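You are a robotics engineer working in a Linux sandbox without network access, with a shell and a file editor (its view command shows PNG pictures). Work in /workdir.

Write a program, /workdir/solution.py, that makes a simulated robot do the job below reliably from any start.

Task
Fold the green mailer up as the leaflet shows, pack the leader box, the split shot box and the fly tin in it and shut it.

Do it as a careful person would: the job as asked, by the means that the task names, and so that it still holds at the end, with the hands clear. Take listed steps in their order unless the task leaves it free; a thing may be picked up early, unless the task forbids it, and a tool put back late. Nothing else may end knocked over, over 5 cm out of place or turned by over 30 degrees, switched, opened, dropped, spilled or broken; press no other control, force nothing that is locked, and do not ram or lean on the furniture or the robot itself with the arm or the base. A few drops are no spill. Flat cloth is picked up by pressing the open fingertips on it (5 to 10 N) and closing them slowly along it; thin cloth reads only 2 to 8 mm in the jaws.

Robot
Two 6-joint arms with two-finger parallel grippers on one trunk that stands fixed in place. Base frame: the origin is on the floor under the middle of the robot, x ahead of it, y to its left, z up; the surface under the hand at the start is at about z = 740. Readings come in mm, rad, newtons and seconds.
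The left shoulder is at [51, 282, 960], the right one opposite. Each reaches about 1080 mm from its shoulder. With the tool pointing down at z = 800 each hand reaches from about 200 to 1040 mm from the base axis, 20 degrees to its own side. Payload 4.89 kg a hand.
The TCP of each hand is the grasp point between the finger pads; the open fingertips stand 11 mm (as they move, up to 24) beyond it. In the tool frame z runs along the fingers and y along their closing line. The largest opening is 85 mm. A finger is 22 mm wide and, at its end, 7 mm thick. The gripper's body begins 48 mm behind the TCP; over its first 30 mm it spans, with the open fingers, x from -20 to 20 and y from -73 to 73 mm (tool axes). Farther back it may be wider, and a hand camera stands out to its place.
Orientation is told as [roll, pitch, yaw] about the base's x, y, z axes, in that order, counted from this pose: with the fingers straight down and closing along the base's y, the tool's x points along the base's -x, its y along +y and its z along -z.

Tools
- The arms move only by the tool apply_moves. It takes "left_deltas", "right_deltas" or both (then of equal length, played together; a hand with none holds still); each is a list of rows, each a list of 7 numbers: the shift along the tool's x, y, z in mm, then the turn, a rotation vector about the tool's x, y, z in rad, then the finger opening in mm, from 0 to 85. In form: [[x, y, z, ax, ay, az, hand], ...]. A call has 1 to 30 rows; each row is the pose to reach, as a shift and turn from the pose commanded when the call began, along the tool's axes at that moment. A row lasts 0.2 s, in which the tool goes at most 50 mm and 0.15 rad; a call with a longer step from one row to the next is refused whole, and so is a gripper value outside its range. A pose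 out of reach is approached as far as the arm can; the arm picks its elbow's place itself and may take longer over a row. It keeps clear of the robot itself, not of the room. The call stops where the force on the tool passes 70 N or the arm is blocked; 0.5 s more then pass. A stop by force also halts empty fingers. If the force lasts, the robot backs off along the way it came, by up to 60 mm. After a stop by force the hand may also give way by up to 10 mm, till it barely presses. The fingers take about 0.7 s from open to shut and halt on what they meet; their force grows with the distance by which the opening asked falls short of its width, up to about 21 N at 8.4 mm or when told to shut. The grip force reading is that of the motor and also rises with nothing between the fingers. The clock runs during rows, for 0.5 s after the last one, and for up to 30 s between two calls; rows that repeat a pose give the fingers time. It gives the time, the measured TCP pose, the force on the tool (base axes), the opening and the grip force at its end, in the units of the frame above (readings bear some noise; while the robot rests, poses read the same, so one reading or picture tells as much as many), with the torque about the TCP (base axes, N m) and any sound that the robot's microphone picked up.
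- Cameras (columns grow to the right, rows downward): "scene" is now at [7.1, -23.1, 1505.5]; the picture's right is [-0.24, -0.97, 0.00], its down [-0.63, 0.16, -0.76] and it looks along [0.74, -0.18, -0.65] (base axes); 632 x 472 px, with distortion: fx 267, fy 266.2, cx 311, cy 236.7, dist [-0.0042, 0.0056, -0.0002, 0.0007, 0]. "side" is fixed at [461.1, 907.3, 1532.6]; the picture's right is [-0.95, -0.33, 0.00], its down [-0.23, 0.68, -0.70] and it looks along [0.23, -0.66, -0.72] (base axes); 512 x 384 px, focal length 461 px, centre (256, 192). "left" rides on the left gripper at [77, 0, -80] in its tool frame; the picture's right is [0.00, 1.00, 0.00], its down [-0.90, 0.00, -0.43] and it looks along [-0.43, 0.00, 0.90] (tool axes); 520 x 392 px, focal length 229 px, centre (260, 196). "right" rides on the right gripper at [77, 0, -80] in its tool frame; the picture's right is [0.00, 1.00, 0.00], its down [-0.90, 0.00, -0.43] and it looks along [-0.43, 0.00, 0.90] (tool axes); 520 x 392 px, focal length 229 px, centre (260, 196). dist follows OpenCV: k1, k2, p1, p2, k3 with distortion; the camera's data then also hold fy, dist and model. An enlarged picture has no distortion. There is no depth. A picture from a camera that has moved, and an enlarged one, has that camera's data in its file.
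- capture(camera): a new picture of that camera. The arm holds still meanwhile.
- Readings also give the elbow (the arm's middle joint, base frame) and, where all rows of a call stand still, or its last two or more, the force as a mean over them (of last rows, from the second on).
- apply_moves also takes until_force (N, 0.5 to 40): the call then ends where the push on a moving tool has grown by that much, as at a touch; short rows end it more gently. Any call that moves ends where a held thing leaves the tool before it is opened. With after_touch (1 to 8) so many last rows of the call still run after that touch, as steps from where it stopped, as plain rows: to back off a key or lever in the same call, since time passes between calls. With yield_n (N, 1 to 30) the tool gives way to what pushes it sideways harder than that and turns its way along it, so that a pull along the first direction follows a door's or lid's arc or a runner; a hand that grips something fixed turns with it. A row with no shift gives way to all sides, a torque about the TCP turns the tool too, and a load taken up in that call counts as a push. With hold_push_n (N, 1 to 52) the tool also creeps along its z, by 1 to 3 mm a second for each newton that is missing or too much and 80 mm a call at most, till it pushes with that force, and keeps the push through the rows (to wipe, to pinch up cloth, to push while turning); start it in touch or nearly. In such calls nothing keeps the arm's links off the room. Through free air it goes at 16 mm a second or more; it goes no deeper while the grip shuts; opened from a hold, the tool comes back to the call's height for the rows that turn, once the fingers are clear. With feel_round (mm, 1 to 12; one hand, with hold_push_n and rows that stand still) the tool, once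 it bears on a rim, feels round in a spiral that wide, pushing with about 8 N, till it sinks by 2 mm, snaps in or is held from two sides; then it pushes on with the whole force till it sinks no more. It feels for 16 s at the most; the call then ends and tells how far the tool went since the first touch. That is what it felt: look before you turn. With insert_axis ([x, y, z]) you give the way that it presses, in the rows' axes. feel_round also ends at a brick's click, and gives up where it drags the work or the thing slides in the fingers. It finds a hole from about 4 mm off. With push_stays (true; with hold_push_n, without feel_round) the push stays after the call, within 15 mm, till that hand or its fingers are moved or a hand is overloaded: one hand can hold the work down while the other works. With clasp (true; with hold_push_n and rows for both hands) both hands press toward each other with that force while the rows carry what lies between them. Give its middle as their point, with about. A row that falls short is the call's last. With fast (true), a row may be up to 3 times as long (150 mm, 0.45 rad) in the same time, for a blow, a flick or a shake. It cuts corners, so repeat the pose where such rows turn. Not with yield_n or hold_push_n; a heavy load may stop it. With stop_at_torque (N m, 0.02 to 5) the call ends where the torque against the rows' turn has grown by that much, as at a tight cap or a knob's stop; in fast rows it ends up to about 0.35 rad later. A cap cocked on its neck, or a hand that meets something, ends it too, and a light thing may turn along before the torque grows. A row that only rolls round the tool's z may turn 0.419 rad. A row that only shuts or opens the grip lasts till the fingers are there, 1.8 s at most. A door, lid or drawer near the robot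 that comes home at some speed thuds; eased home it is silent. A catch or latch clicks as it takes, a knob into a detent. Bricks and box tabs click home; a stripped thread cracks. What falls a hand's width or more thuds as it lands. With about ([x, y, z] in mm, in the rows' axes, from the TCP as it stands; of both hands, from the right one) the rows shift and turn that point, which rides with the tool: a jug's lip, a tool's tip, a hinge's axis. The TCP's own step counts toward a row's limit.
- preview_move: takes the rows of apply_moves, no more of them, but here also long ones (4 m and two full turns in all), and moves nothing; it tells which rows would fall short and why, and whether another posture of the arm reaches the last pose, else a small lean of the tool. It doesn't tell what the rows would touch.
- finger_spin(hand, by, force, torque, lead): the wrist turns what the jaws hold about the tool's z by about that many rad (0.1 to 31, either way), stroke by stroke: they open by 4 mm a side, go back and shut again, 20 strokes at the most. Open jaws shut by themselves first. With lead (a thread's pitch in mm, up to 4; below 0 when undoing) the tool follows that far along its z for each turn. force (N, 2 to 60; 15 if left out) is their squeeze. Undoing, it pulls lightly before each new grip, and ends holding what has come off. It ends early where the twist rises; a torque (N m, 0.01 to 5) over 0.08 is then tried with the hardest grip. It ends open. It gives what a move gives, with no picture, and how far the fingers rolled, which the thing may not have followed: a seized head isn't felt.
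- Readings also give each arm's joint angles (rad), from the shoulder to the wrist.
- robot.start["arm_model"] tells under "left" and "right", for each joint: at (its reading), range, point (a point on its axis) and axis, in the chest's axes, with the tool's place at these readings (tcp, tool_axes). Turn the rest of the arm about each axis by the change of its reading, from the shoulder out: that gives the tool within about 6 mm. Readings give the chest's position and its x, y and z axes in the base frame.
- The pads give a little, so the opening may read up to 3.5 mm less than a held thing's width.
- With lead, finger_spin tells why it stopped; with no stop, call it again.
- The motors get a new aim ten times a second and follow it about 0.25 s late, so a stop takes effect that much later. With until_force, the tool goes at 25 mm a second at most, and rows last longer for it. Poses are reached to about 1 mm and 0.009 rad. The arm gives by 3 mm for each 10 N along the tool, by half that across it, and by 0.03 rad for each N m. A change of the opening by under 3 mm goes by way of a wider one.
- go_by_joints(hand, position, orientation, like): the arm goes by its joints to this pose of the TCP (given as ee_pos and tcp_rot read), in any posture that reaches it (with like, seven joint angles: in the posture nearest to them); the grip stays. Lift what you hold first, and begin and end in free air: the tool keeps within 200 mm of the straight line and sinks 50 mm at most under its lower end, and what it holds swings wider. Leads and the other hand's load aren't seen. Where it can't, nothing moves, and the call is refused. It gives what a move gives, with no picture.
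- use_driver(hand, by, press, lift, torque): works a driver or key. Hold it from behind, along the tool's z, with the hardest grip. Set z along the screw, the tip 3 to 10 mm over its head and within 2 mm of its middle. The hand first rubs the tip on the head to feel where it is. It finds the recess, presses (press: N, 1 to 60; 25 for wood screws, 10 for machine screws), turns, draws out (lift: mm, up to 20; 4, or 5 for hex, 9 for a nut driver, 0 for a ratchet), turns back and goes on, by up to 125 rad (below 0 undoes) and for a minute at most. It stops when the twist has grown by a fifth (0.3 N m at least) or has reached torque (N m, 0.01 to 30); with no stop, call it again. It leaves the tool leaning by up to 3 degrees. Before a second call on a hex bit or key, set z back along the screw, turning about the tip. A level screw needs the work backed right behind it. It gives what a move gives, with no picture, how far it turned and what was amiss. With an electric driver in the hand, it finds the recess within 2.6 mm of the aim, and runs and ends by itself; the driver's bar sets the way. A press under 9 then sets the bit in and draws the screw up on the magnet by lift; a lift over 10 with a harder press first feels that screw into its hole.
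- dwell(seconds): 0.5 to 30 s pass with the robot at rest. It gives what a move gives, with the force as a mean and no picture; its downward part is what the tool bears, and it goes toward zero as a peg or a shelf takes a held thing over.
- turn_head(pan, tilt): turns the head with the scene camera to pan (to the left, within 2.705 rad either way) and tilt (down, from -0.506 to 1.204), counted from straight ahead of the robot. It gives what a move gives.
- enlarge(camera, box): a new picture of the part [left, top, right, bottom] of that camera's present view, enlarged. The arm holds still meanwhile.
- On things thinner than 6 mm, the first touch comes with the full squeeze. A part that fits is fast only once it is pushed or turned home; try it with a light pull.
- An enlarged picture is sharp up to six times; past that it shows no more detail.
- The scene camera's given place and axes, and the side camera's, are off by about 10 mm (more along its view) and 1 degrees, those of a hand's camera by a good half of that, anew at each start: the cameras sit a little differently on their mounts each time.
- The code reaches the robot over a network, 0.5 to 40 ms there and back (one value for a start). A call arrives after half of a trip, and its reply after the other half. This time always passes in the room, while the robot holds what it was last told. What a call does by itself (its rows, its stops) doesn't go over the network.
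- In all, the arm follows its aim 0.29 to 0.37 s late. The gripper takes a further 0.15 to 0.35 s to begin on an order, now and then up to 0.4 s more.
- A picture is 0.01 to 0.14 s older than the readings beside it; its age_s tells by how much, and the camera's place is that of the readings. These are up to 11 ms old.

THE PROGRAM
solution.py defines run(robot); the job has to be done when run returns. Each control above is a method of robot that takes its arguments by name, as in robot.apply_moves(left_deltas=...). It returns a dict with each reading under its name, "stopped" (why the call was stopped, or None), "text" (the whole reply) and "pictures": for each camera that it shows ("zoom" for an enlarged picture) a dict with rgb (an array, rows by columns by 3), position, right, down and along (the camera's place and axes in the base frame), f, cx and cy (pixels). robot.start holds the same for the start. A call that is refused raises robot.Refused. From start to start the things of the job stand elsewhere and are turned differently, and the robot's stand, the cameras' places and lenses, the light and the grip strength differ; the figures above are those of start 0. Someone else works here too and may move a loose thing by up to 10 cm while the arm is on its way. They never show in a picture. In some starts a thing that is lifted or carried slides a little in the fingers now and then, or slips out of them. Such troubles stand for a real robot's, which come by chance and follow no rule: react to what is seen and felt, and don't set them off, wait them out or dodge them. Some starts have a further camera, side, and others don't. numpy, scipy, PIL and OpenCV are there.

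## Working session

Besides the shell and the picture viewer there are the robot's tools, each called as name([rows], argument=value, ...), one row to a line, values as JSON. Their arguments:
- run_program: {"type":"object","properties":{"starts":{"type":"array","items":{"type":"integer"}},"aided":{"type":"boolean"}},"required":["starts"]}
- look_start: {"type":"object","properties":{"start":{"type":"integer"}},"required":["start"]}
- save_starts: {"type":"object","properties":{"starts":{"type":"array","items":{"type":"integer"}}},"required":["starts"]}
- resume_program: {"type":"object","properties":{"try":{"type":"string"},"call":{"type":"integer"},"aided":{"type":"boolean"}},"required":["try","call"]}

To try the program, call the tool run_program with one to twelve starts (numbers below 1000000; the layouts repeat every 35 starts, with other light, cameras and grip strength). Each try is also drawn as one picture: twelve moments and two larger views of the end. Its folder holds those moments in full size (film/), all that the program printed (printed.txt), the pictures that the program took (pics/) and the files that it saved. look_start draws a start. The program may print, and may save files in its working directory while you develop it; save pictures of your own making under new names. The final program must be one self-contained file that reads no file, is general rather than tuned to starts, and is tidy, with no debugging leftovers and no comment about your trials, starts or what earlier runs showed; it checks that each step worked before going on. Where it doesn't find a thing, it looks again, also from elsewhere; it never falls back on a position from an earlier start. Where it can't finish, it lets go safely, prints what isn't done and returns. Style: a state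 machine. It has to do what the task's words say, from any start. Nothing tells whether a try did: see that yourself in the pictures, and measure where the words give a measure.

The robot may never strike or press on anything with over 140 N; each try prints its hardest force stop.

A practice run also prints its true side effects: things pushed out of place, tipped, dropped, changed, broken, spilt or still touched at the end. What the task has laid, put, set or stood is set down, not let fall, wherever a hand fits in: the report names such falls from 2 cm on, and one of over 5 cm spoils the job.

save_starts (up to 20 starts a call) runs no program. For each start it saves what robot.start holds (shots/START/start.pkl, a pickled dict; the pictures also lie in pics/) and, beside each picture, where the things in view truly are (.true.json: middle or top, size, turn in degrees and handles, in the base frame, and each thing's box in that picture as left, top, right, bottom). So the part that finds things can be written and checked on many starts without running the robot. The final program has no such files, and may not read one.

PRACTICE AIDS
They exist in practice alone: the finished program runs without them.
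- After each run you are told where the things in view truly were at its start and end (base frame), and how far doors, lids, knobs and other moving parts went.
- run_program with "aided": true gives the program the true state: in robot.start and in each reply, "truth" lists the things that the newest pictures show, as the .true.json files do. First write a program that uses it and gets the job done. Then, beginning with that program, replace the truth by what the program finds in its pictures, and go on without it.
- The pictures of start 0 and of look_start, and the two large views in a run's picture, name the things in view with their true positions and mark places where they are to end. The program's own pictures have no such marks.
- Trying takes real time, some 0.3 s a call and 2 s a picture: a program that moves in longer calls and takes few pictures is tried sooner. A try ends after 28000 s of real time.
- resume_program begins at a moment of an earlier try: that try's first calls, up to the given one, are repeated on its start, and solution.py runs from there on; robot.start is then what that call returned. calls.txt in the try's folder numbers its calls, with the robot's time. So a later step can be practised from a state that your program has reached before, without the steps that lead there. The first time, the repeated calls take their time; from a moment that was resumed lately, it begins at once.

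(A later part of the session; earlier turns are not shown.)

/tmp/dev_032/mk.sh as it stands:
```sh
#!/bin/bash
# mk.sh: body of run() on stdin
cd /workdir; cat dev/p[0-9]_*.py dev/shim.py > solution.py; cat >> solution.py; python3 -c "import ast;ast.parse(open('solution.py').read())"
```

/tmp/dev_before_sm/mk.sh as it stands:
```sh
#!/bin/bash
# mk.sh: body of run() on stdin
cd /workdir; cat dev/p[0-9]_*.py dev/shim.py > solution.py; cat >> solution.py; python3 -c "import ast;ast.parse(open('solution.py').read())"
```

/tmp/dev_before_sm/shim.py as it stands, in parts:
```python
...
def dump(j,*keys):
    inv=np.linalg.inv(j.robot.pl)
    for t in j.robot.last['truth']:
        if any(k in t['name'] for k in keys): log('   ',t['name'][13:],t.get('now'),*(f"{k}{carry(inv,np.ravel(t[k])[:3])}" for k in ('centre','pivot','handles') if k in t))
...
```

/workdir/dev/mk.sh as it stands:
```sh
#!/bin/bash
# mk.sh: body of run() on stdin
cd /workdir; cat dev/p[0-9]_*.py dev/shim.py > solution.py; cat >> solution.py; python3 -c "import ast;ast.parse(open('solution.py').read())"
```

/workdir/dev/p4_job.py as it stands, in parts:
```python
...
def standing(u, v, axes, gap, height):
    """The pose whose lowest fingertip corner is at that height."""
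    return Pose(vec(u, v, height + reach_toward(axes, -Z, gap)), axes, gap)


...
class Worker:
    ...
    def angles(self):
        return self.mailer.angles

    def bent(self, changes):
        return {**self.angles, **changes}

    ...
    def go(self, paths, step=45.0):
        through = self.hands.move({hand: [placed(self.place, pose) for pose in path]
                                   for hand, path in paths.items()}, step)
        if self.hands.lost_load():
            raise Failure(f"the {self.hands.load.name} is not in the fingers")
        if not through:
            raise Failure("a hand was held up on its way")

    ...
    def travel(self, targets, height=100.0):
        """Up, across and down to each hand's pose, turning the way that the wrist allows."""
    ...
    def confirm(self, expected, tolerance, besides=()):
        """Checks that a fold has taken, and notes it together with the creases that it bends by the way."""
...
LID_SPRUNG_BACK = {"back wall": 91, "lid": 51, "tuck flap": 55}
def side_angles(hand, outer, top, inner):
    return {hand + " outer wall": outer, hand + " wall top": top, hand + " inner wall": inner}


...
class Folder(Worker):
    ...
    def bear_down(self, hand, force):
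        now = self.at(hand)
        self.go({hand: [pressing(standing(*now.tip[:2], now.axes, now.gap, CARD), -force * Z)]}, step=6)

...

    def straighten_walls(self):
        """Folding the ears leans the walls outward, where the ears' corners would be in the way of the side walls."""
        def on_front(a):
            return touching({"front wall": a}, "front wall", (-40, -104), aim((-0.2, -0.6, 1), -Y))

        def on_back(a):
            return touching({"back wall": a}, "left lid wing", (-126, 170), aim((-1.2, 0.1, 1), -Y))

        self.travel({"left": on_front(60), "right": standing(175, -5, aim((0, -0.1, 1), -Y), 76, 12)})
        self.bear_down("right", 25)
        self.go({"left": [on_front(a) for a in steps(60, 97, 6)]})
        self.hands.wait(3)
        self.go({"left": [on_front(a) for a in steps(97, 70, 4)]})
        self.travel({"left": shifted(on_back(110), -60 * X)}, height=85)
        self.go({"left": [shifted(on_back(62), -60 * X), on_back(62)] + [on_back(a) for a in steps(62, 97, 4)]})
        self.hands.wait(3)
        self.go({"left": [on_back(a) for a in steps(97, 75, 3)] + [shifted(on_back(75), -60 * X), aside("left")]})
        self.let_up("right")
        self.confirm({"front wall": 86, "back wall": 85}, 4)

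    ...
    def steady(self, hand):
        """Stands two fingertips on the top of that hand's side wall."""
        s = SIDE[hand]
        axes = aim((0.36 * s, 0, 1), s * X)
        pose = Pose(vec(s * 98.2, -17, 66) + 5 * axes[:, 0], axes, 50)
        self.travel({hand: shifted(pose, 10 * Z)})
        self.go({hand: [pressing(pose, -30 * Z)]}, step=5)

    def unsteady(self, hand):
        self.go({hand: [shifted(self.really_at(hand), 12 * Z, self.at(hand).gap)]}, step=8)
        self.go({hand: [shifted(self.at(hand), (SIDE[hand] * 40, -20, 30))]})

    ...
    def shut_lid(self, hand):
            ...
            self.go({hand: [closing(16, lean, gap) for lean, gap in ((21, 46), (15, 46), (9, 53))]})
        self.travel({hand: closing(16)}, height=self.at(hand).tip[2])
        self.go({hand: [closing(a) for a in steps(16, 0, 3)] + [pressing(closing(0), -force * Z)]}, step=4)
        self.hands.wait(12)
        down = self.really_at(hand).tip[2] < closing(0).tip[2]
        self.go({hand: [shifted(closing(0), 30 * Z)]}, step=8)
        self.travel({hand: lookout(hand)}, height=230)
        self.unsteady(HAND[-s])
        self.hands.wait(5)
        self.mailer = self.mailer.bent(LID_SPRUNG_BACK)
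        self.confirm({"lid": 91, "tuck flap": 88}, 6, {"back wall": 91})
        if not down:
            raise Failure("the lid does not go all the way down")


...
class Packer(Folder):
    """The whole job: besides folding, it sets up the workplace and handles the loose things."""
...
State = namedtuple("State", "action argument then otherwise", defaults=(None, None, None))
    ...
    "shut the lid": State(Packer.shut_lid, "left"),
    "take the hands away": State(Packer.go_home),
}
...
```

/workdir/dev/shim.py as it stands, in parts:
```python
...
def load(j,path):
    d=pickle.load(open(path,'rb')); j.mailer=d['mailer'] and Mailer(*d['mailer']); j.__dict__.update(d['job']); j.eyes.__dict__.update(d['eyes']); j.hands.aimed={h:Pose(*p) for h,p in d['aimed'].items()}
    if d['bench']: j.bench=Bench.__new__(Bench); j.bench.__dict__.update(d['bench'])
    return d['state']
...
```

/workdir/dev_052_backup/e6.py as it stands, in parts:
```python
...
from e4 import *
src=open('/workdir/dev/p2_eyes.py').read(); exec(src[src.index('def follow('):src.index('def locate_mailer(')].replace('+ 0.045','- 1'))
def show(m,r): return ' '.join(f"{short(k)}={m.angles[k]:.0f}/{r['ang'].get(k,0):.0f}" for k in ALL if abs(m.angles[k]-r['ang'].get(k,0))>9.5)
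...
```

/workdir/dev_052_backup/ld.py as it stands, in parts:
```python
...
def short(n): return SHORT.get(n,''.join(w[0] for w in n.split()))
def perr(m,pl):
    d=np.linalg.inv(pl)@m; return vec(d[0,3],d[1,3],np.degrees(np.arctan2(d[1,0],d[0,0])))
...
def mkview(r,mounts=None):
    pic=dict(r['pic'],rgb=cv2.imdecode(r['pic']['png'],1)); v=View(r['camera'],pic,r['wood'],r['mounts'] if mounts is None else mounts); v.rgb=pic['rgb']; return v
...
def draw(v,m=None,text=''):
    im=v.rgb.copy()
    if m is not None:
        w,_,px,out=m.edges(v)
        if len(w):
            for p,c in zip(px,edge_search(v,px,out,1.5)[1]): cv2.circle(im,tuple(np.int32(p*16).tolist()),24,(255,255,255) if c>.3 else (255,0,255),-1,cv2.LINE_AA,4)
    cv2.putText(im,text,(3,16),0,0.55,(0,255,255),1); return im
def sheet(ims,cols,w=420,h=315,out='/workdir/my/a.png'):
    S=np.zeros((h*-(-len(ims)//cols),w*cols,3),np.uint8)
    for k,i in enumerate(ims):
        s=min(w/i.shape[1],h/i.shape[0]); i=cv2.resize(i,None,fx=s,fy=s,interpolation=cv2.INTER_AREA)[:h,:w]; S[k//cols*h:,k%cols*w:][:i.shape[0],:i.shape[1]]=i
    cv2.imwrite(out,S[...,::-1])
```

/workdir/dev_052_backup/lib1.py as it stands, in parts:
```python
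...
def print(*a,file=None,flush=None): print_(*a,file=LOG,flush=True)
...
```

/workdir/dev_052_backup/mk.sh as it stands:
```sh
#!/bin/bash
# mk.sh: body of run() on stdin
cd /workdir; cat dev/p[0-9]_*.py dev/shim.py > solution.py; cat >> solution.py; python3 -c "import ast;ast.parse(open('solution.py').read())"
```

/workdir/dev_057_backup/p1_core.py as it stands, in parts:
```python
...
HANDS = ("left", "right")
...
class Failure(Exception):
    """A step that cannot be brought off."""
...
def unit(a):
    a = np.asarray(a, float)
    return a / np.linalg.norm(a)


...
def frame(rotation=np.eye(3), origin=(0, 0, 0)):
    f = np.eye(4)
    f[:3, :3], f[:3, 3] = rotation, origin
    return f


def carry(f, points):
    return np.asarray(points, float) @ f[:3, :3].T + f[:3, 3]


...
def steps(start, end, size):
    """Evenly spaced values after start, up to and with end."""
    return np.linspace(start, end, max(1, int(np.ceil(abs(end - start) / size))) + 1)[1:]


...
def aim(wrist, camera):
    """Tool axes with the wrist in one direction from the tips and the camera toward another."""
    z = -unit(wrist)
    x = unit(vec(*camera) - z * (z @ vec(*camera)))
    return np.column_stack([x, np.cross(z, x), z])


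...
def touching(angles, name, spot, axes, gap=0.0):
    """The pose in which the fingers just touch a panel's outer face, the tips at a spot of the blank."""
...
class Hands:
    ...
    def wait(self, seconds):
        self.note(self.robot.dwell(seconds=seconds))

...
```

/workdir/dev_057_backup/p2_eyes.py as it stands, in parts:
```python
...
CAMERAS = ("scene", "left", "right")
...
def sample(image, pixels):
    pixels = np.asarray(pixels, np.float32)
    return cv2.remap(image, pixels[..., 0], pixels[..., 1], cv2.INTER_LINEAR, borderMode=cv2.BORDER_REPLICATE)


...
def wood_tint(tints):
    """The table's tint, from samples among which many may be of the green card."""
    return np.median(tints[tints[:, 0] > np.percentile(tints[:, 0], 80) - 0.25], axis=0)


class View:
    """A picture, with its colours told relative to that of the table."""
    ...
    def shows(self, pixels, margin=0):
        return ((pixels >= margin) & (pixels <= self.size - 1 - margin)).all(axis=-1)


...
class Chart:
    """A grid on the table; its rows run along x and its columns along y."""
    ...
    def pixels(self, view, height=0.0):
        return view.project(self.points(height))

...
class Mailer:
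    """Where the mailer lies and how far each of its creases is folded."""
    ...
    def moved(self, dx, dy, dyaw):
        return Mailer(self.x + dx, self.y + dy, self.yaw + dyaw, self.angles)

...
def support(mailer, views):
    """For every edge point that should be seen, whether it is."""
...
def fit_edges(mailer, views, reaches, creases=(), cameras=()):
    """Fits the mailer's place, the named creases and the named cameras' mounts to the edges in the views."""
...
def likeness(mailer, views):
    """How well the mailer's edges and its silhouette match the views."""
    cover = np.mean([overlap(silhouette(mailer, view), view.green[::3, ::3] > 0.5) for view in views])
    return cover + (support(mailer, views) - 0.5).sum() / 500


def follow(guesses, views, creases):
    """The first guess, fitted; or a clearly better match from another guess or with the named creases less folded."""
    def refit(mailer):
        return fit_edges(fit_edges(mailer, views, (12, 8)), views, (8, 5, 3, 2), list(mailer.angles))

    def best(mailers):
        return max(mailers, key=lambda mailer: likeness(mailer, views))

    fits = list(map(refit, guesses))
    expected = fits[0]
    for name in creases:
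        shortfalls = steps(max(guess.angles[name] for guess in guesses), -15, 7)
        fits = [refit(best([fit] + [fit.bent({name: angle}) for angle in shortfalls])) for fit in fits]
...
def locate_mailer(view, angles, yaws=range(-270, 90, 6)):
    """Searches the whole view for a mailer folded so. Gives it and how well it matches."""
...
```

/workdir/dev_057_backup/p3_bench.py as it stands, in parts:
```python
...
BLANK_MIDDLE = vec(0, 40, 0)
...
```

View /workdir/my/a.png

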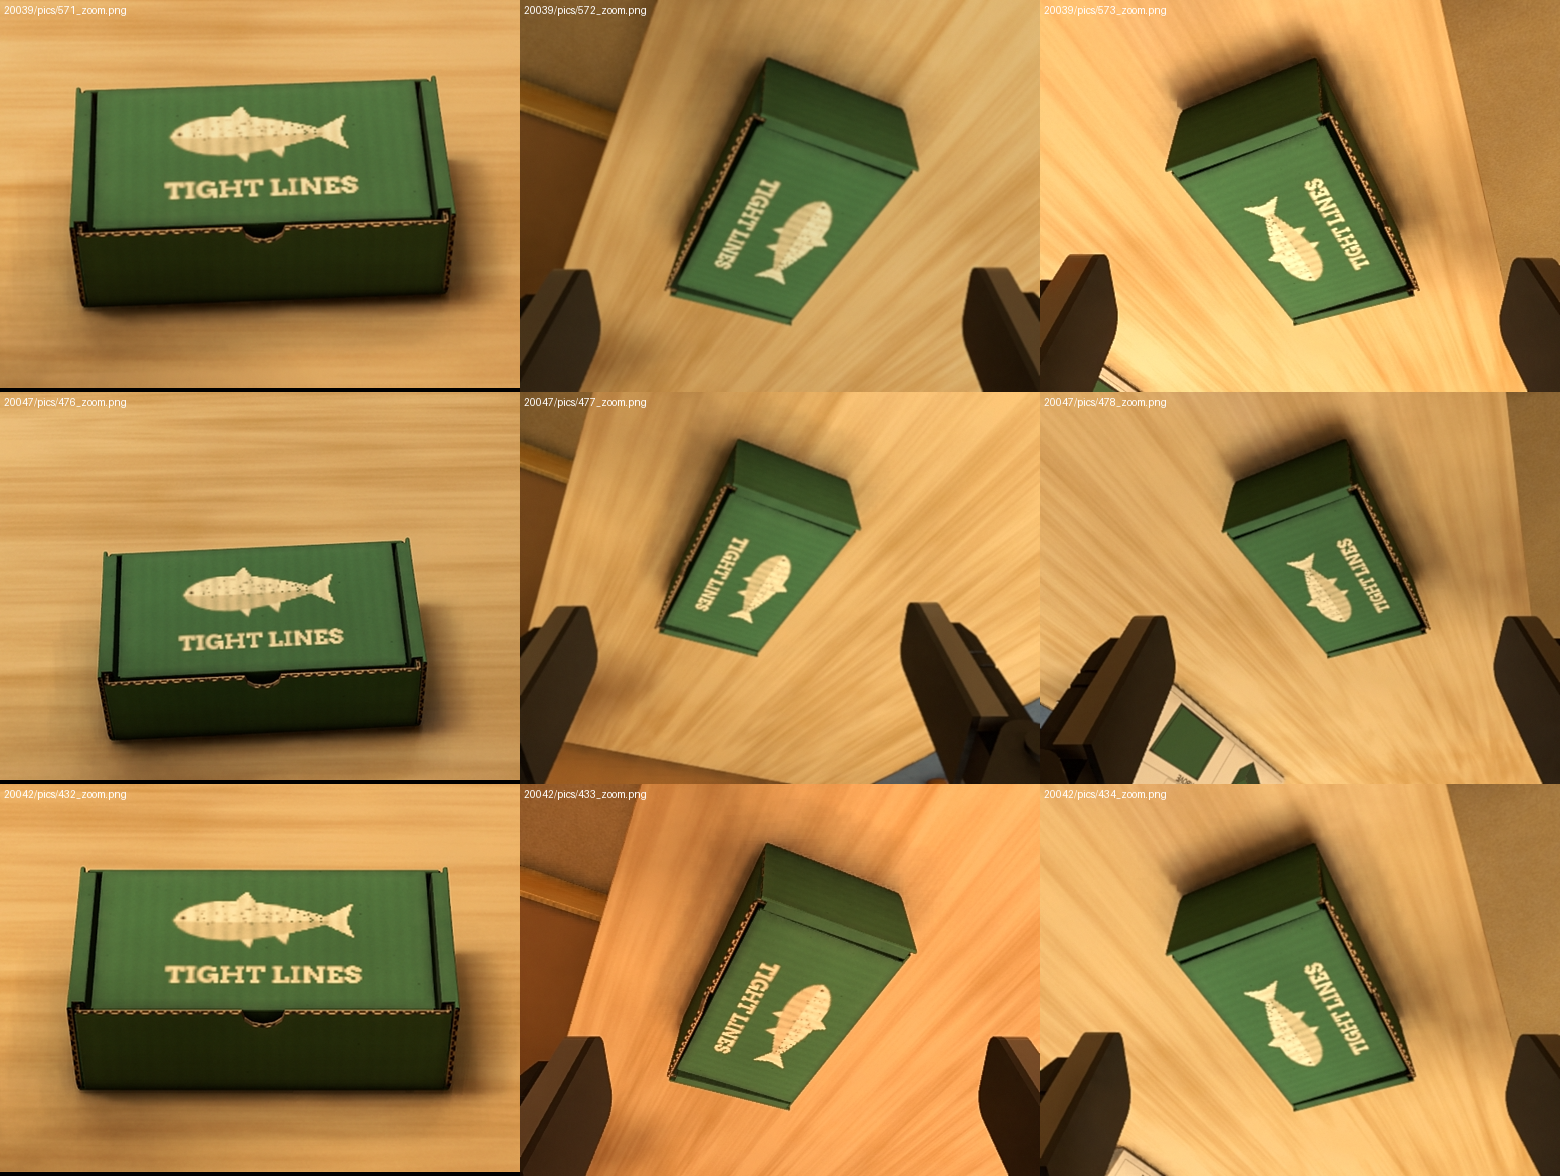

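```bash
cd /workdir; cat dev/chk.py; cat > dev/e15.py <<'E'
import sys,json,os; sys.path.insert(0,'/workdir/dev')
from ld import *
def pics(d):
    out=[]
    for f in sorted(glob.glob(d+'/pics/*_zoom.json')):
        p=json.load(open(f)); p['file']=f[:-4]+'png'; out.append(p)
    return out
def rgb(p): return dict(p,rgb=cv2.imread(p['file'])[...,::-1].copy())
def setup(d):
    P=pics(d); head=[p['position'][2]>1400 for p in P]
    if os.path.exists(d+'/cal.pkl'): return P,*pickle.load(open(d+'/cal.pkl','rb'))
    cal=[i for i in range(len(P)-9) if head[i] and not any(head[i+1:i+9]) and min(p['position'][2] for p in P[i+1:i+9])>960][:2]
    mounts={c:np.eye(4) for c in CAMERAS}; wood={}
    def mk(c,p):
        p=rgb(p)
        if c not in wood:
            v=View(c,p,(0,0),mounts); px=Chart((600,-500),(1000,300),10).pixels(v).reshape(-1,2); wood[c]=wood_tint(sample(v.tint,px[None,v.shows(px)])[0])
        return View(c,p,wood[c],mounts)
    mk('scene',P[0])
    for i in cal:
        V=[mk(c,p) for c,p in zip(['scene']+['left']*4+['right']*4,P[i:i+9])]
        m,_=locate_mailer(V[0],{}); m=fit_edges(m,V[:1],(15,8,4))
        if i==cal[0]:
            mid=carry(m.place,BLANK_MIDDLE); m=fit_edges(locate_mailer(V[1],{},[m.yaw])[0],V[1:2],(25,15,8,4))
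            mounts['scene']=frame(cv2.Rodrigues(np.cross(*[unit(carry(np.linalg.inv(V[0].pose),q)) for q in (mid,carry(m.place,BLANK_MIDDLE))]))[0])
        m=fit_edges(m,V,(20,12,8,5,3,3,2),cameras=CAMERAS)
    pickle.dump((mounts,wood),open(d+'/cal.pkl','wb')); return P,mounts,wood
NOM={'front wall':86,'back wall':91,'lid':91,'tuck flap':88,**side_angles('left',90,92,87),**side_angles('right',90,92,87),**{h+k:a for h in HANDS for k,a in((' back ear',89),(' front ear',91),(' lid wing',95))}}
def ending(d,k=0):
    P,mounts,wood=setup(d); V=[]
    for c,p in zip(CAMERAS,P[len(P)-3-3*k:]): p=rgb(p); v=View(c,p,wood[c],mounts); v.rgb=p['rgb']; V.append(v)
    m,_=locate_mailer(V[0],NOM,[-92,-90,-88,-86]); return V,fit_edges(m,V,(12,8,4))
if __name__=='__main__':
    ims=[]
    for d in sorted(glob.glob('/workdir/runs/060_*')):
        V,m=ending(d); refit=lambda m:fit_edges(fit_edges(m,V,(12,8)),V,(8,5,3,2),list(m.angles))
        e=refit(m); b=refit(e.bent({'lid':84.4})); f=follow([m,m.bent(LID_SPRUNG_BACK)],V,{'lid':91,'tuck flap':88})
        say=lambda x:f"lid{x.angles['lid']:.1f} B{x.angles['back wall']:.0f} F{x.angles['front wall']:.0f} like{likeness(x,V):.3f} n{len(support(x,V))} s{support(x,V).mean():.2f} |"
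        print(d[-5:],say(e),say(b),say(f))
        if '20039' in d: ims=[draw(v,x) for x in (e,b) for v in V]
    sheet(ims,3,520,392)
E
python3 dev/e15.py
```

```text
"""dry run of Job stages with a fake robot; reports how near the gripper comes to panels"""
import glob,numpy as np
exec(''.join(open(f).read() for f in sorted(glob.glob('/workdir/dev/p[0-9]_*.py'))))
np.set_printoptions(precision=0,suppress=True)
def body_points(gap):
    g=gap/2; L=tip_length(gap); P=[]
    def line(*pts):
        for a,b in zip(pts,pts[1:]): P.append(np.linspace(a,b,14))
    for x in (0,13): line((x,g+32,51),(x,63+g*.24,L+66),(x,63+g*.24,L+80),(x,40,L+92))
    line((19,g+7,42),(19,13,L+76))
    for h in np.arange(L+70,260,6): P.append(np.array([(37*np.cos(t),40*np.sin(t),h) for t in np.linspace(0,1.57,8)]))
    P=np.vstack(P); P=np.vstack([P*(i,j,-1) for i in(-1,1) for j in(-1,1)])
    box=lambda x,y,h:np.array(np.meshgrid(np.linspace(*x,6),np.linspace(*y,6),-np.linspace(*h,8))).reshape(3,-1).T
    return np.vstack([P,box((65,95),(-21,21),(L+84,L+125)),box((-55,-32),(-18,18),(L+84,L+125))])
def clearance(pose,angles,skip=()):
    out={}; F=panel_frames(angles)
    for part,pts in (('f',finger_points(pose.gap)),('b',body_points(pose.gap))):
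        W=pose.tip+pts@pose.axes.T
        if part=='b': out['table/b']=W[:,2].min()
        for n,p in PANELS.items():
            if n in skip and part=='f': continue
            q=carry(np.linalg.inv(F[n]),W); q=q[abs(q[:,2]-1.5)<25]
            if not len(q): continue
            a=p.outline; d=np.roll(a,-1,0)-a; t=np.clip(((q[:,None,:2]-a)*d).sum(2)/(d*d).sum(1),0,1)
            e=np.linalg.norm(q[:,None,:2]-a-t[...,None]*d,axis=2).min(1)*~within(a,q)
            out[n+'/'+part]=np.hypot(e,np.maximum(abs(q[:,2]-1.5)-1.5,0)).min()
    return out
def hands_apart(a,b):
    from scipy.spatial import cKDTree
    A,B=(p.tip+np.vstack([finger_points(p.gap),body_points(p.gap)])@p.axes.T for p in (a,b))
    return cKDTree(A).query(B)[0].min()
class Dry(Packer):
    place=angles=None
    def __init__(s,angles,lim=7):
        s.place=np.eye(4); s.angles=dict(angles); s.hands=Hands.__new__(Hands); s.hands.aimed={h:lookout(h) for h in HANDS}; s.hands.wait=lambda t:None; s.skip=('base',); s.n=0; s.lim=lim
    def snap(s,*a,**k): pass
    def view(s,*a,**k): pass
    def really_at(s,h): return s.at(h)
    def rub_up(s,*a): pass
    def go(s,paths,step=45,spin=.14):
        rows=s.hands.interpolate(paths,8,.14); s.n+=1; worst={}
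        for i in range(len(next(iter(rows.values())))):
            for h in rows:
                s.hands.aimed[h]=rows[h][i]
                for k,d in clearance(rows[h][i],s.angles,s.skip).items(): worst[h[0]+':'+k]=min(worst.get(h[0]+':'+k,99),d)
            worst['hands']=min(worst.get('hands',99),hands_apart(*s.hands.aimed.values())-10)
        w={k:round(d) for k,d in worst.items() if d<s.lim}
        if w: print(' go',s.n,w)
        return True
def arm_points(hand,pose):
    """world pose -> wrist3 centre, wrist2 centre, forearm end, elbow, shoulder; reach margin"""
    s=SIDE[hand]; z=pose.axes[:,2]; W=pose.tip-(tip_length(pose.gap)+242)*z; S=vec(60,-s*420,960)
    d=(W-S)[:2]; a=np.arctan2(d[1],d[0])-s*np.arcsin(127/np.linalg.norm(d)); fwd=vec(np.cos(a),np.sin(a),0); left=np.cross(Z,fwd)
    a5=unit(np.cross(z,left)); V=W-100*a5; E=V-s*127*left
    r=np.linalg.norm(E-S); e=(E-S)/r; x=(425**2-392**2+r*r)/(2*r); h=np.sqrt(max(0,425**2-x*x)); K=S+x*e+h*np.cross(e,left)
    roll=np.degrees(np.arctan2(-pose.axes[:,0]@np.cross(z,a5),-pose.axes[:,0]@a5))
    return dict(W=W,V=V,E=E,K=K,S=S,margin=817-r,roll=roll,sing=np.degrees(np.arccos(abs(z@left))),a5=a5,left=left)
def arm_caps(hand,pose):
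    A=arm_points(hand,pose); z=pose.axes[:,2]; s=SIDE[hand]
    segs=[(A['W']-50*z,A['W']+100*z),(A['V']-50*A['a5'],A['W']),(A['E']-s*50*A['left'],A['V']),(A['E'],A['K'])]
    return np.vstack([np.linspace(a,b,12) for a,b in segs]),A
_go=Dry.go
def go2(s,paths,step=45,spin=.14):
    rows=s.hands.interpolate(paths,15,.14); cur=dict(s.hands.aimed); w={}; P=getattr(s,'world',table_frame(700,-60,-90))
    for i in range(len(next(iter(rows.values())))):
        cur.update({h:rows[h][i] for h in rows}); C={h:arm_caps(h,placed(P,cur[h])) for h in HANDS}
        for h in rows:
            pts,A=C[h]
            for k,v,lim in (('wall',pts[:,1].min()-P[1,3]+535,0),('armz',pts[:,2].min()-740-45,25),('reach',A['margin'],15),('roll',175-abs(A['roll']),10),('sing',A['sing'],20)):
                if v<lim: w[h[0]+':'+k]=min(w.get(h[0]+':'+k,999),round(v))
        d=np.linalg.norm(C['left'][0][:,None]-C['right'][0],axis=2).min()-90
        if d<25: w['arms']=min(w.get('arms',999),round(d))
    _go(s,paths,step,spin)
    if w: print(' go',s.n,'ARM',w)
Dry.go=go2
20036 lid91.0 B91 F98 like0.648 n348 s0.38 | lid83.0 B91 F88 like1.102 n340 s0.90 | lid68.8 B91 F88 like1.045 n336 s0.84 |
20037 lid91.0 B91 F99 like0.688 n361 s0.42 | lid83.2 B90 F99 like1.072 n305 s0.88 | lid82.5 B90 F87 like1.105 n348 s0.89 |
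20038 lid91.0 B91 F96 like0.633 n347 s0.36 | lid83.5 B90 F88 like1.096 n319 s0.90 | lid51.1 B86 F88 like0.911 n270 s0.77 |
20039 lid91.0 B91 F87 like0.511 n336 s0.33 | lid84.2 B89 F89 like0.763 n353 s0.44 | lid83.2 B90 F87 like1.089 n339 s0.87 |
20040 lid91.0 B91 F96 like0.635 n352 s0.40 | lid83.4 B90 F87 like1.100 n339 s0.90 | lid83.0 B90 F86 like1.094 n338 s0.90 |
20041 lid91.0 B91 F98 like0.648 n337 s0.38 | lid83.3 B90 F87 like1.095 n327 s0.91 | lid82.9 B90 F87 like1.082 n329 s0.89 |
20042 lid91.0 B91 F85 like0.491 n325 s0.33 | lid83.7 B90 F85 like0.622 n327 s0.33 | lid84.1 B90 F88 like1.025 n379 s0.79 |
20043 lid91.0 B91 F98 like0.651 n337 s0.38 | lid83.1 B90 F98 like1.035 n292 s0.84 | lid83.5 B90 F86 like1.012 n360 s0.79 |
20044 lid91.0 B91 F100 like0.675 n366 s0.41 | lid83.5 B90 F100 like0.999 n347 s0.77 | lid84.4 B89 F87 like1.079 n369 s0.85 |
20045 lid93.7 B90 F90 like1.114 n322 s0.92 | lid83.1 B90 F90 like1.107 n345 s0.89 | lid93.7 B90 F90 like1.114 n322 s0.92 |
20046 lid91.0 B91 F97 like0.656 n351 s0.41 | lid83.7 B90 F87 like1.102 n337 s0.92 | lid66.2 B91 F88 like1.031 n334 s0.85 |
20047 lid91.0 B91 F95 like0.629 n366 s0.39 | lid83.7 B89 F87 like1.105 n341 s0.90 | lid83.5 B90 F87 like1.105 n341 s0.90 |
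```

```bash
cd /workdir && cat > dev/e16.py <<'E'
import sys; sys.path.insert(0,'/workdir/dev')
from e15 import *
ims=[]
for d in sorted(glob.glob('/workdir/runs/060_*')):
    V,m=ending(d); refit=lambda m:fit_edges(fit_edges(m,V,(12,8)),V,(8,5,3,2),list(m.angles))
    m=max((fit_edges(m.moved(dx,0,0),V,(5,3,2)) for dx in range(-30,31,6)),key=lambda x:likeness(x,V))
    say=lambda x:f"lid{x.angles['lid']:.0f} F{x.angles['front wall']:.0f} dx{x.x-m.x:.0f} {likeness(x,V):.2f} |"
    print(d[-5:],say(m),*[say(refit(m.moved(dx,0,0))) for dx in(-3,0,3)],say(follow([m,m.bent(LID_SPRUNG_BACK)],V,{'lid':91,'tuck flap':88})))
    if '20039' in d: ims=[draw(v,x) for x in (m,refit(m)) for v in V]
sheet(ims,3,520,392)
E
python3 dev/e16.py
```

```text
20036 lid91 F86 dx0 1.10 | lid94 F87 dx-0 1.08 | lid94 F87 dx-0 1.08 | lid94 F87 dx-0 1.08 | lid94 F87 dx-0 1.08 |
20037 lid91 F86 dx0 1.08 | lid91 F87 dx-0 1.11 | lid91 F87 dx-0 1.11 | lid91 F87 dx-0 1.11 | lid91 F87 dx-0 1.11 |
20038 lid91 F86 dx0 1.10 | lid95 F87 dx-0 1.09 | lid95 F87 dx-0 1.09 | lid95 F87 dx-0 1.10 | lid95 F87 dx-0 1.09 |
20039 lid91 F86 dx0 1.08 | lid84 F87 dx-1 1.01 | lid85 F87 dx-1 1.02 | lid85 F87 dx-1 1.01 | lid85 F87 dx-1 1.02 |
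20040 lid91 F86 dx0 1.07 | lid92 F86 dx-0 1.09 | lid92 F86 dx-0 1.09 | lid92 F86 dx-0 1.09 | lid92 F86 dx-0 1.09 |
20041 lid91 F86 dx0 1.10 | lid91 F87 dx-0 1.09 | lid91 F87 dx-0 1.09 | lid91 F87 dx-0 1.09 | lid91 F87 dx-0 1.09 |
20042 lid91 F86 dx0 1.09 | lid94 F88 dx-1 1.12 | lid94 F88 dx-1 1.12 | lid94 F88 dx-1 1.12 | lid94 F88 dx-1 1.12 |
20043 lid91 F86 dx0 1.09 | lid92 F86 dx-0 1.08 | lid92 F86 dx-0 1.08 | lid92 F86 dx-0 1.08 | lid92 F86 dx-0 1.08 |
20044 lid91 F86 dx0 1.08 | lid91 F87 dx-0 1.09 | lid91 F87 dx-0 1.10 | lid91 F87 dx-0 1.10 | lid91 F87 dx-0 1.10 |
20045 lid91 F86 dx0 1.08 | lid94 F90 dx-1 1.12 | lid94 F90 dx-1 1.11 | lid94 F90 dx-1 1.12 | lid94 F90 dx-1 1.11 |
20046 lid91 F86 dx0 1.06 | lid95 F87 dx-0 1.11 | lid95 F87 dx-0 1.10 | lid95 F87 dx-0 1.11 | lid95 F87 dx-0 1.10 |
20047 lid91 F86 dx0 1.08 | lid91 F87 dx-0 1.10 | lid91 F87 dx-0 1.10 | lid91 F87 dx-0 1.10 | lid91 F87 dx-0 1.10 |
```

View /workdir/my/a.png

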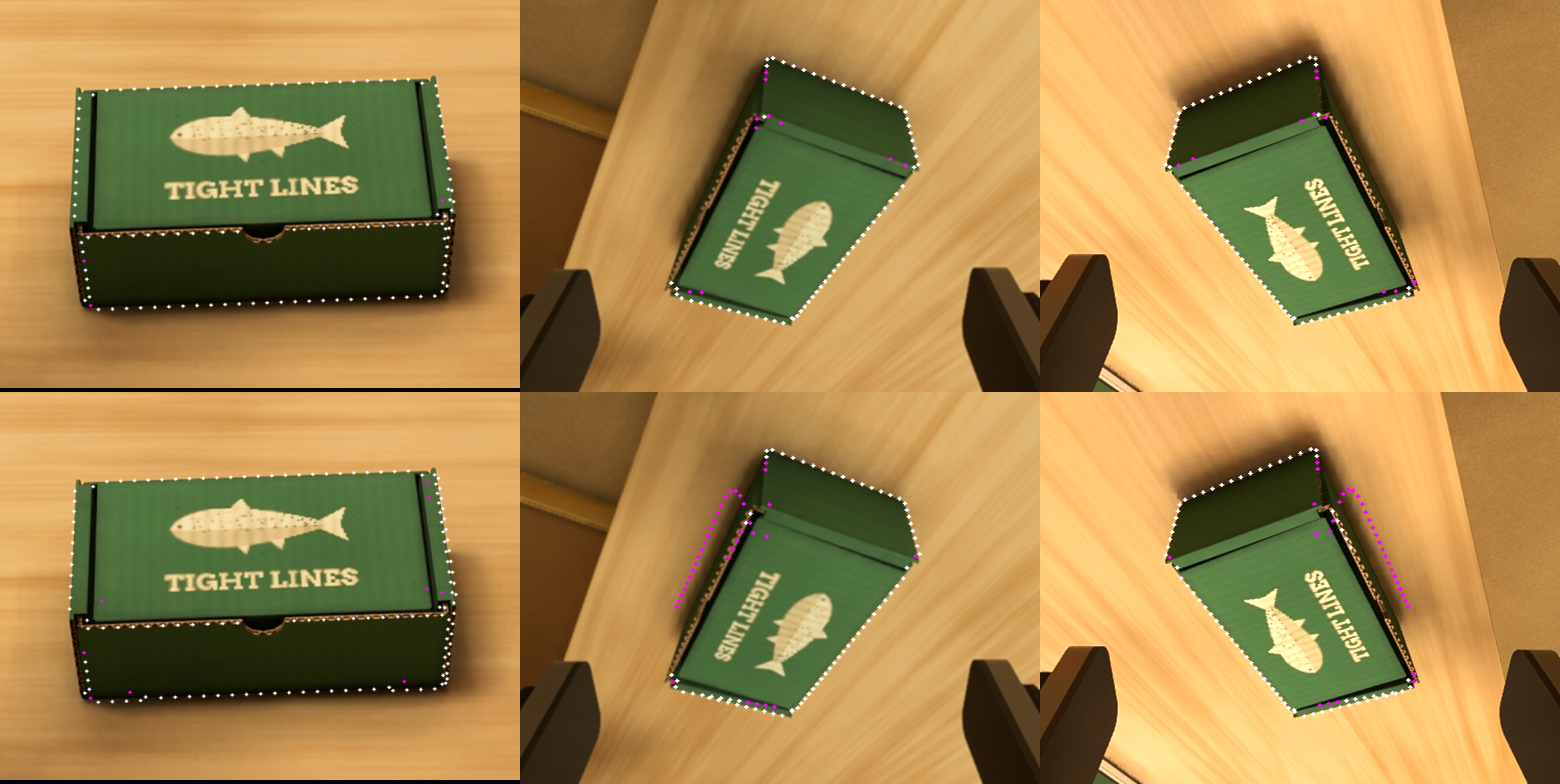

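```bash
cd /workdir && python3 - <<'E'
def edit(p,pairs):
    s=open(p).read()
    for a,b in pairs:
        assert s.count(a)==1,(a,s.count(a)); s=s.replace(a,b)
    open(p,'w').write(s)
edit('dev/p2_eyes.py',[('''    def refit(mailer):
        return fit_edges(fit_edges(mailer, views, (12, 8)), views, (8, 5, 3, 2), list(mailer.angles))

    def best(mailers):
        return max(mailers, key=lambda mailer: likeness(mailer, views))
''','''    def best(mailers):
        return max(mailers, key=lambda mailer: likeness(mailer, views))

    def refit(mailer):
        rough = fit_edges(mailer, views, (12, 8))
        return best(fit_edges(rough, views, (8, 5, 3, 2), free) for free in (list(mailer.angles), ()))
''')])
edit('dev/p4_job.py',[('''    def straighten_walls(self):
        """Folding the ears leans the walls outward, where the ears' corners would be in the way of the side walls."""
        def on_front(a):
            return touching({"front wall": a}, "front wall", (-40, -104), aim((-0.2, -0.6, 1), -Y))

''','''    def push_front_wall(self, angle):
        def on_front(a):
            return touching({"front wall": a}, "front wall", (-40, -104), aim((-0.2, -0.6, 1), -Y))

        self.travel({"left": on_front(60)})
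        self.go({"left": [on_front(a) for a in steps(60, angle, 4)]})
        self.hands.wait(3)
        self.go({"left": [on_front(a) for a in steps(angle, 70, 4)]})

    def straighten_walls(self):
        """Folding the ears leans the walls outward, where the ears' corners would be in the way of the side walls."""
'''),('''        self.travel({"left": on_front(60), "right": standing(175, -5, aim((0, -0.1, 1), -Y), 76, 12)})
        self.bear_down("right", 25)
        self.go({"left": [on_front(a) for a in steps(60, 97, 6)]})
        self.hands.wait(3)
        self.go({"left": [on_front(a) for a in steps(97, 70, 4)]})
''','''        self.travel({"right": standing(175, -5, aim((0, -0.1, 1), -Y), 76, 12)})
        self.bear_down("right", 25)
        self.push_front_wall(97)
'''),('''        self.hands.wait(5)
        self.mailer = self.mailer.bent(LID_SPRUNG_BACK)
        self.confirm({"lid": 91, "tuck flap": 88}, 6, {"back wall": 91})
        if not down:
            raise Failure("the lid does not go all the way down")
''','''        self.confirm_shut()
        if not down:
            raise Failure("the lid does not go all the way down")

    def square_front_wall(self):
        """The flap leans the front wall outward as it goes in."""
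        self.steady("right")
        self.push_front_wall(93)
        self.unsteady("right")
        self.confirm_shut()

    def confirm_shut(self):
        self.hands.wait(5)
        self.mailer = self.mailer.bent(LID_SPRUNG_BACK)
        self.confirm({"lid": 91, "tuck flap": 88}, 9, {"back wall": 91})
'''),('''    "take the hands away"''','''    "square the front wall": State(Packer.square_front_wall, otherwise="shut the lid"),
    "take the hands away"''')])
E
sed -n 1,25p dev/e4.py; python3 dev/e16.py | awk -F'|' '{print $1,$5}'
```

```text
exec(open('/workdir/dev/ld.py').read())
def expected(tag):
    t=tag.split()[1:]; h=t[-1]
    side=lambda a,b,c:{h+' outer wall':a,h+' wall top':b,h+' inner wall':c}
    return {'calibrate':{},'raise_front_wall':{'front wall':86,'left front ear':-10,'right front ear':-10},
     'raise_back_wall':{'back wall':85,'left back ear':-10,'right back ear':5},
     'fold_ears':{h+' front ear':91,h+' back ear':89,'front wall':80,'back wall':80},
     'straighten_walls':{'front wall':85,'back wall':85},'raise_side':side(47,0,23),'crease_top':side(51,53,26),'seat_tab':side(90,92,87),
     'pack':{},'fold_wing':{h+' lid wing':97},'fold_flap':{'tuck flap':65},'shut_lid':{'lid':91,'back wall':91,'tuck flap':88}}[t[0]]
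ALL=[n for n in PANELS if n!='base']
def triples(d):
    R=[pickle.load(open(f,'rb')) for f in sorted(glob.glob(d+'/v*.pkl'))]
    R=[r for r in R if r['tag'].startswith('after')]
    return [R[i:i+3] for i in range(0,len(R),3)]
if __name__=='__main__':
  for st in sys.argv[1:]:
    nominal={}; m=None; print('##',st)
    for T in triples(f'/workdir/runs/039_start{st}'):
        r=T[-1]; views=[mkview(x) for x in T]; nominal.update(expected(r['tag']))
        if m is None: m=truem(r)
        t0=time.time(); m=Mailer(m.x,m.y,m.yaw,nominal)
        m=fit_edges(m,views,(12,8)); m=fit_edges(m,views,(8,5,3,2),ALL); dt=time.time()-t0
        n,f=support(m,views); names=list(PANELS)
        print(f"{r['tag'][6:22]:16s}",perr(m.place,r['pl']),f'{f.mean():.2f} {len(f)}',' '.join(f"{short(k)}={m.angles[k]:.0f}/{r['ang'].get(k,0):.0f}" for k in ALL if abs(m.angles[k]-r['ang'].get(k,0))>3.5),'| low',*[f'{short(names[i])}{f[n==i].sum()}/{(n==i).sum()}' for i in set(n) if f[n==i].mean()<.6 and (n==i).sum()>5])
    print(dt)
20036 lid91 F86 dx0 1.10   lid91 F86 dx-0 1.10 
20037 lid91 F86 dx0 1.08   lid91 F87 dx-0 1.11 
20038 lid91 F86 dx0 1.10   lid91 F86 dx-0 1.10 
20039 lid91 F86 dx0 1.08   lid91 F86 dx0 1.07 
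20040 lid91 F86 dx0 1.07   lid92 F86 dx-0 1.09 
20041 lid91 F86 dx0 1.10   lid91 F87 dx-0 1.09 
20042 lid91 F86 dx0 1.09   lid94 F88 dx-1 1.12 
20043 lid91 F86 dx0 1.09   lid91 F86 dx-0 1.09 
20044 lid91 F86 dx0 1.08   lid91 F87 dx-0 1.10 
20045 lid91 F86 dx0 1.08   lid94 F90 dx-1 1.11 
20046 lid91 F86 dx0 1.06   lid95 F87 dx-0 1.10 
20047 lid91 F86 dx0 1.08   lid91 F87 dx-0 1.10 
```

```bash
cd /workdir && nproc && cat > dev/e17.py <<'E'
import sys; sys.path.insert(0,'/workdir/dev')
from ld import *
from multiprocessing import Pool
def expected(tag):
    h='left' if 'left' in tag else 'right'
    for k,e,b in (('raise the front',{'front wall':87},{'left front ear':-12,'right front ear':-12}),('raise the back',{'back wall':85},{'left back ear':-10,'right back ear':5}),
      ('ears in',{h+' front ear':91,h+' back ear':89},{'front wall':82,'back wall':80}),('straighten',{'front wall':86,'back wall':85},{}),
      ('crease',{h+' wall top':53},{h+' outer wall':51,h+' inner wall':26}),('lock',side_angles(h,90,92,87),{}),('side',{h+' outer wall':47,h+' inner wall':23},{}),
      ('wing',{h+' lid wing':95},{}),('flap',{'tuck flap':65},{}),('shut',{'lid':91,'tuck flap':88},{'back wall':91})):
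        if k in tag: return e,b
    return None,None
def one(d):
    R=[pickle.load(open(f,'rb')) for f in sorted(glob.glob(d+'/v*.pkl'))]; nom={}; out=[]; worst=0
    for i in range(len(R)-2):
        e,b=expected(R[i]['tag'])
        if e is None or tuple(r['camera'] for r in R[i:i+3])!=CAMERAS: continue
        nom.update(b); nom.update(e); r=R[i+2]; V=[mkview(x) for x in R[i:i+3]]
        m=follow([Mailer(*r['belief'][:3],nom),Mailer(*r['belief'])],V,e); worst=max(worst,abs(perr(m.place,r['pl'])[:2]).max())
        out+=[f"{short(k)}={m.angles[k]:.0f}/{r['ang'].get(k,0):.0f}" for k in e if abs(m.angles[k]-r['ang'].get(k,0))>(2 if 'wing' in k else 4)]
        if support(m,V).mean()<.8: out.append(f"{r['tag'][:14]}:s{support(m,V).mean():.2f}")
    return f'{d[-14:]} place<={worst:.1f} '+' '.join(out)
if __name__=='__main__':
    with Pool(4) as p: print('\n'.join(p.map(one,sorted(sum((glob.glob(f'/workdir/runs/{a}*') for a in sys.argv[1:]),[])))))
E
time OMP_NUM_THREADS=1 OPENBLAS_NUM_THREADS=1 timeout 560 python3 dev/e17.py 053 058
```

```text
2
s/053_start140 place<=0.9 B=85/78
s/053_start143 place<=1.1 B=85/78
s/053_start147 place<=1.7 B=85/78
s/053_start149 place<=1.7 B=85/78
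s/053_start152 place<=0.6 B=85/78
s/053_start157 place<=0.9 B=85/79
058_start20032 place<=0.9 B=86/78
058_start20033 place<=2.2 B=85/78
058_start20034 place<=1.1 B=86/79
058_start20035 place<=1.1 B=86/79
real	2m31.096s
user	4m53.848s
sys	0m0.420s
```

```bash
cd /workdir && echo | dev/mk.sh
```

```text
(no output)
```

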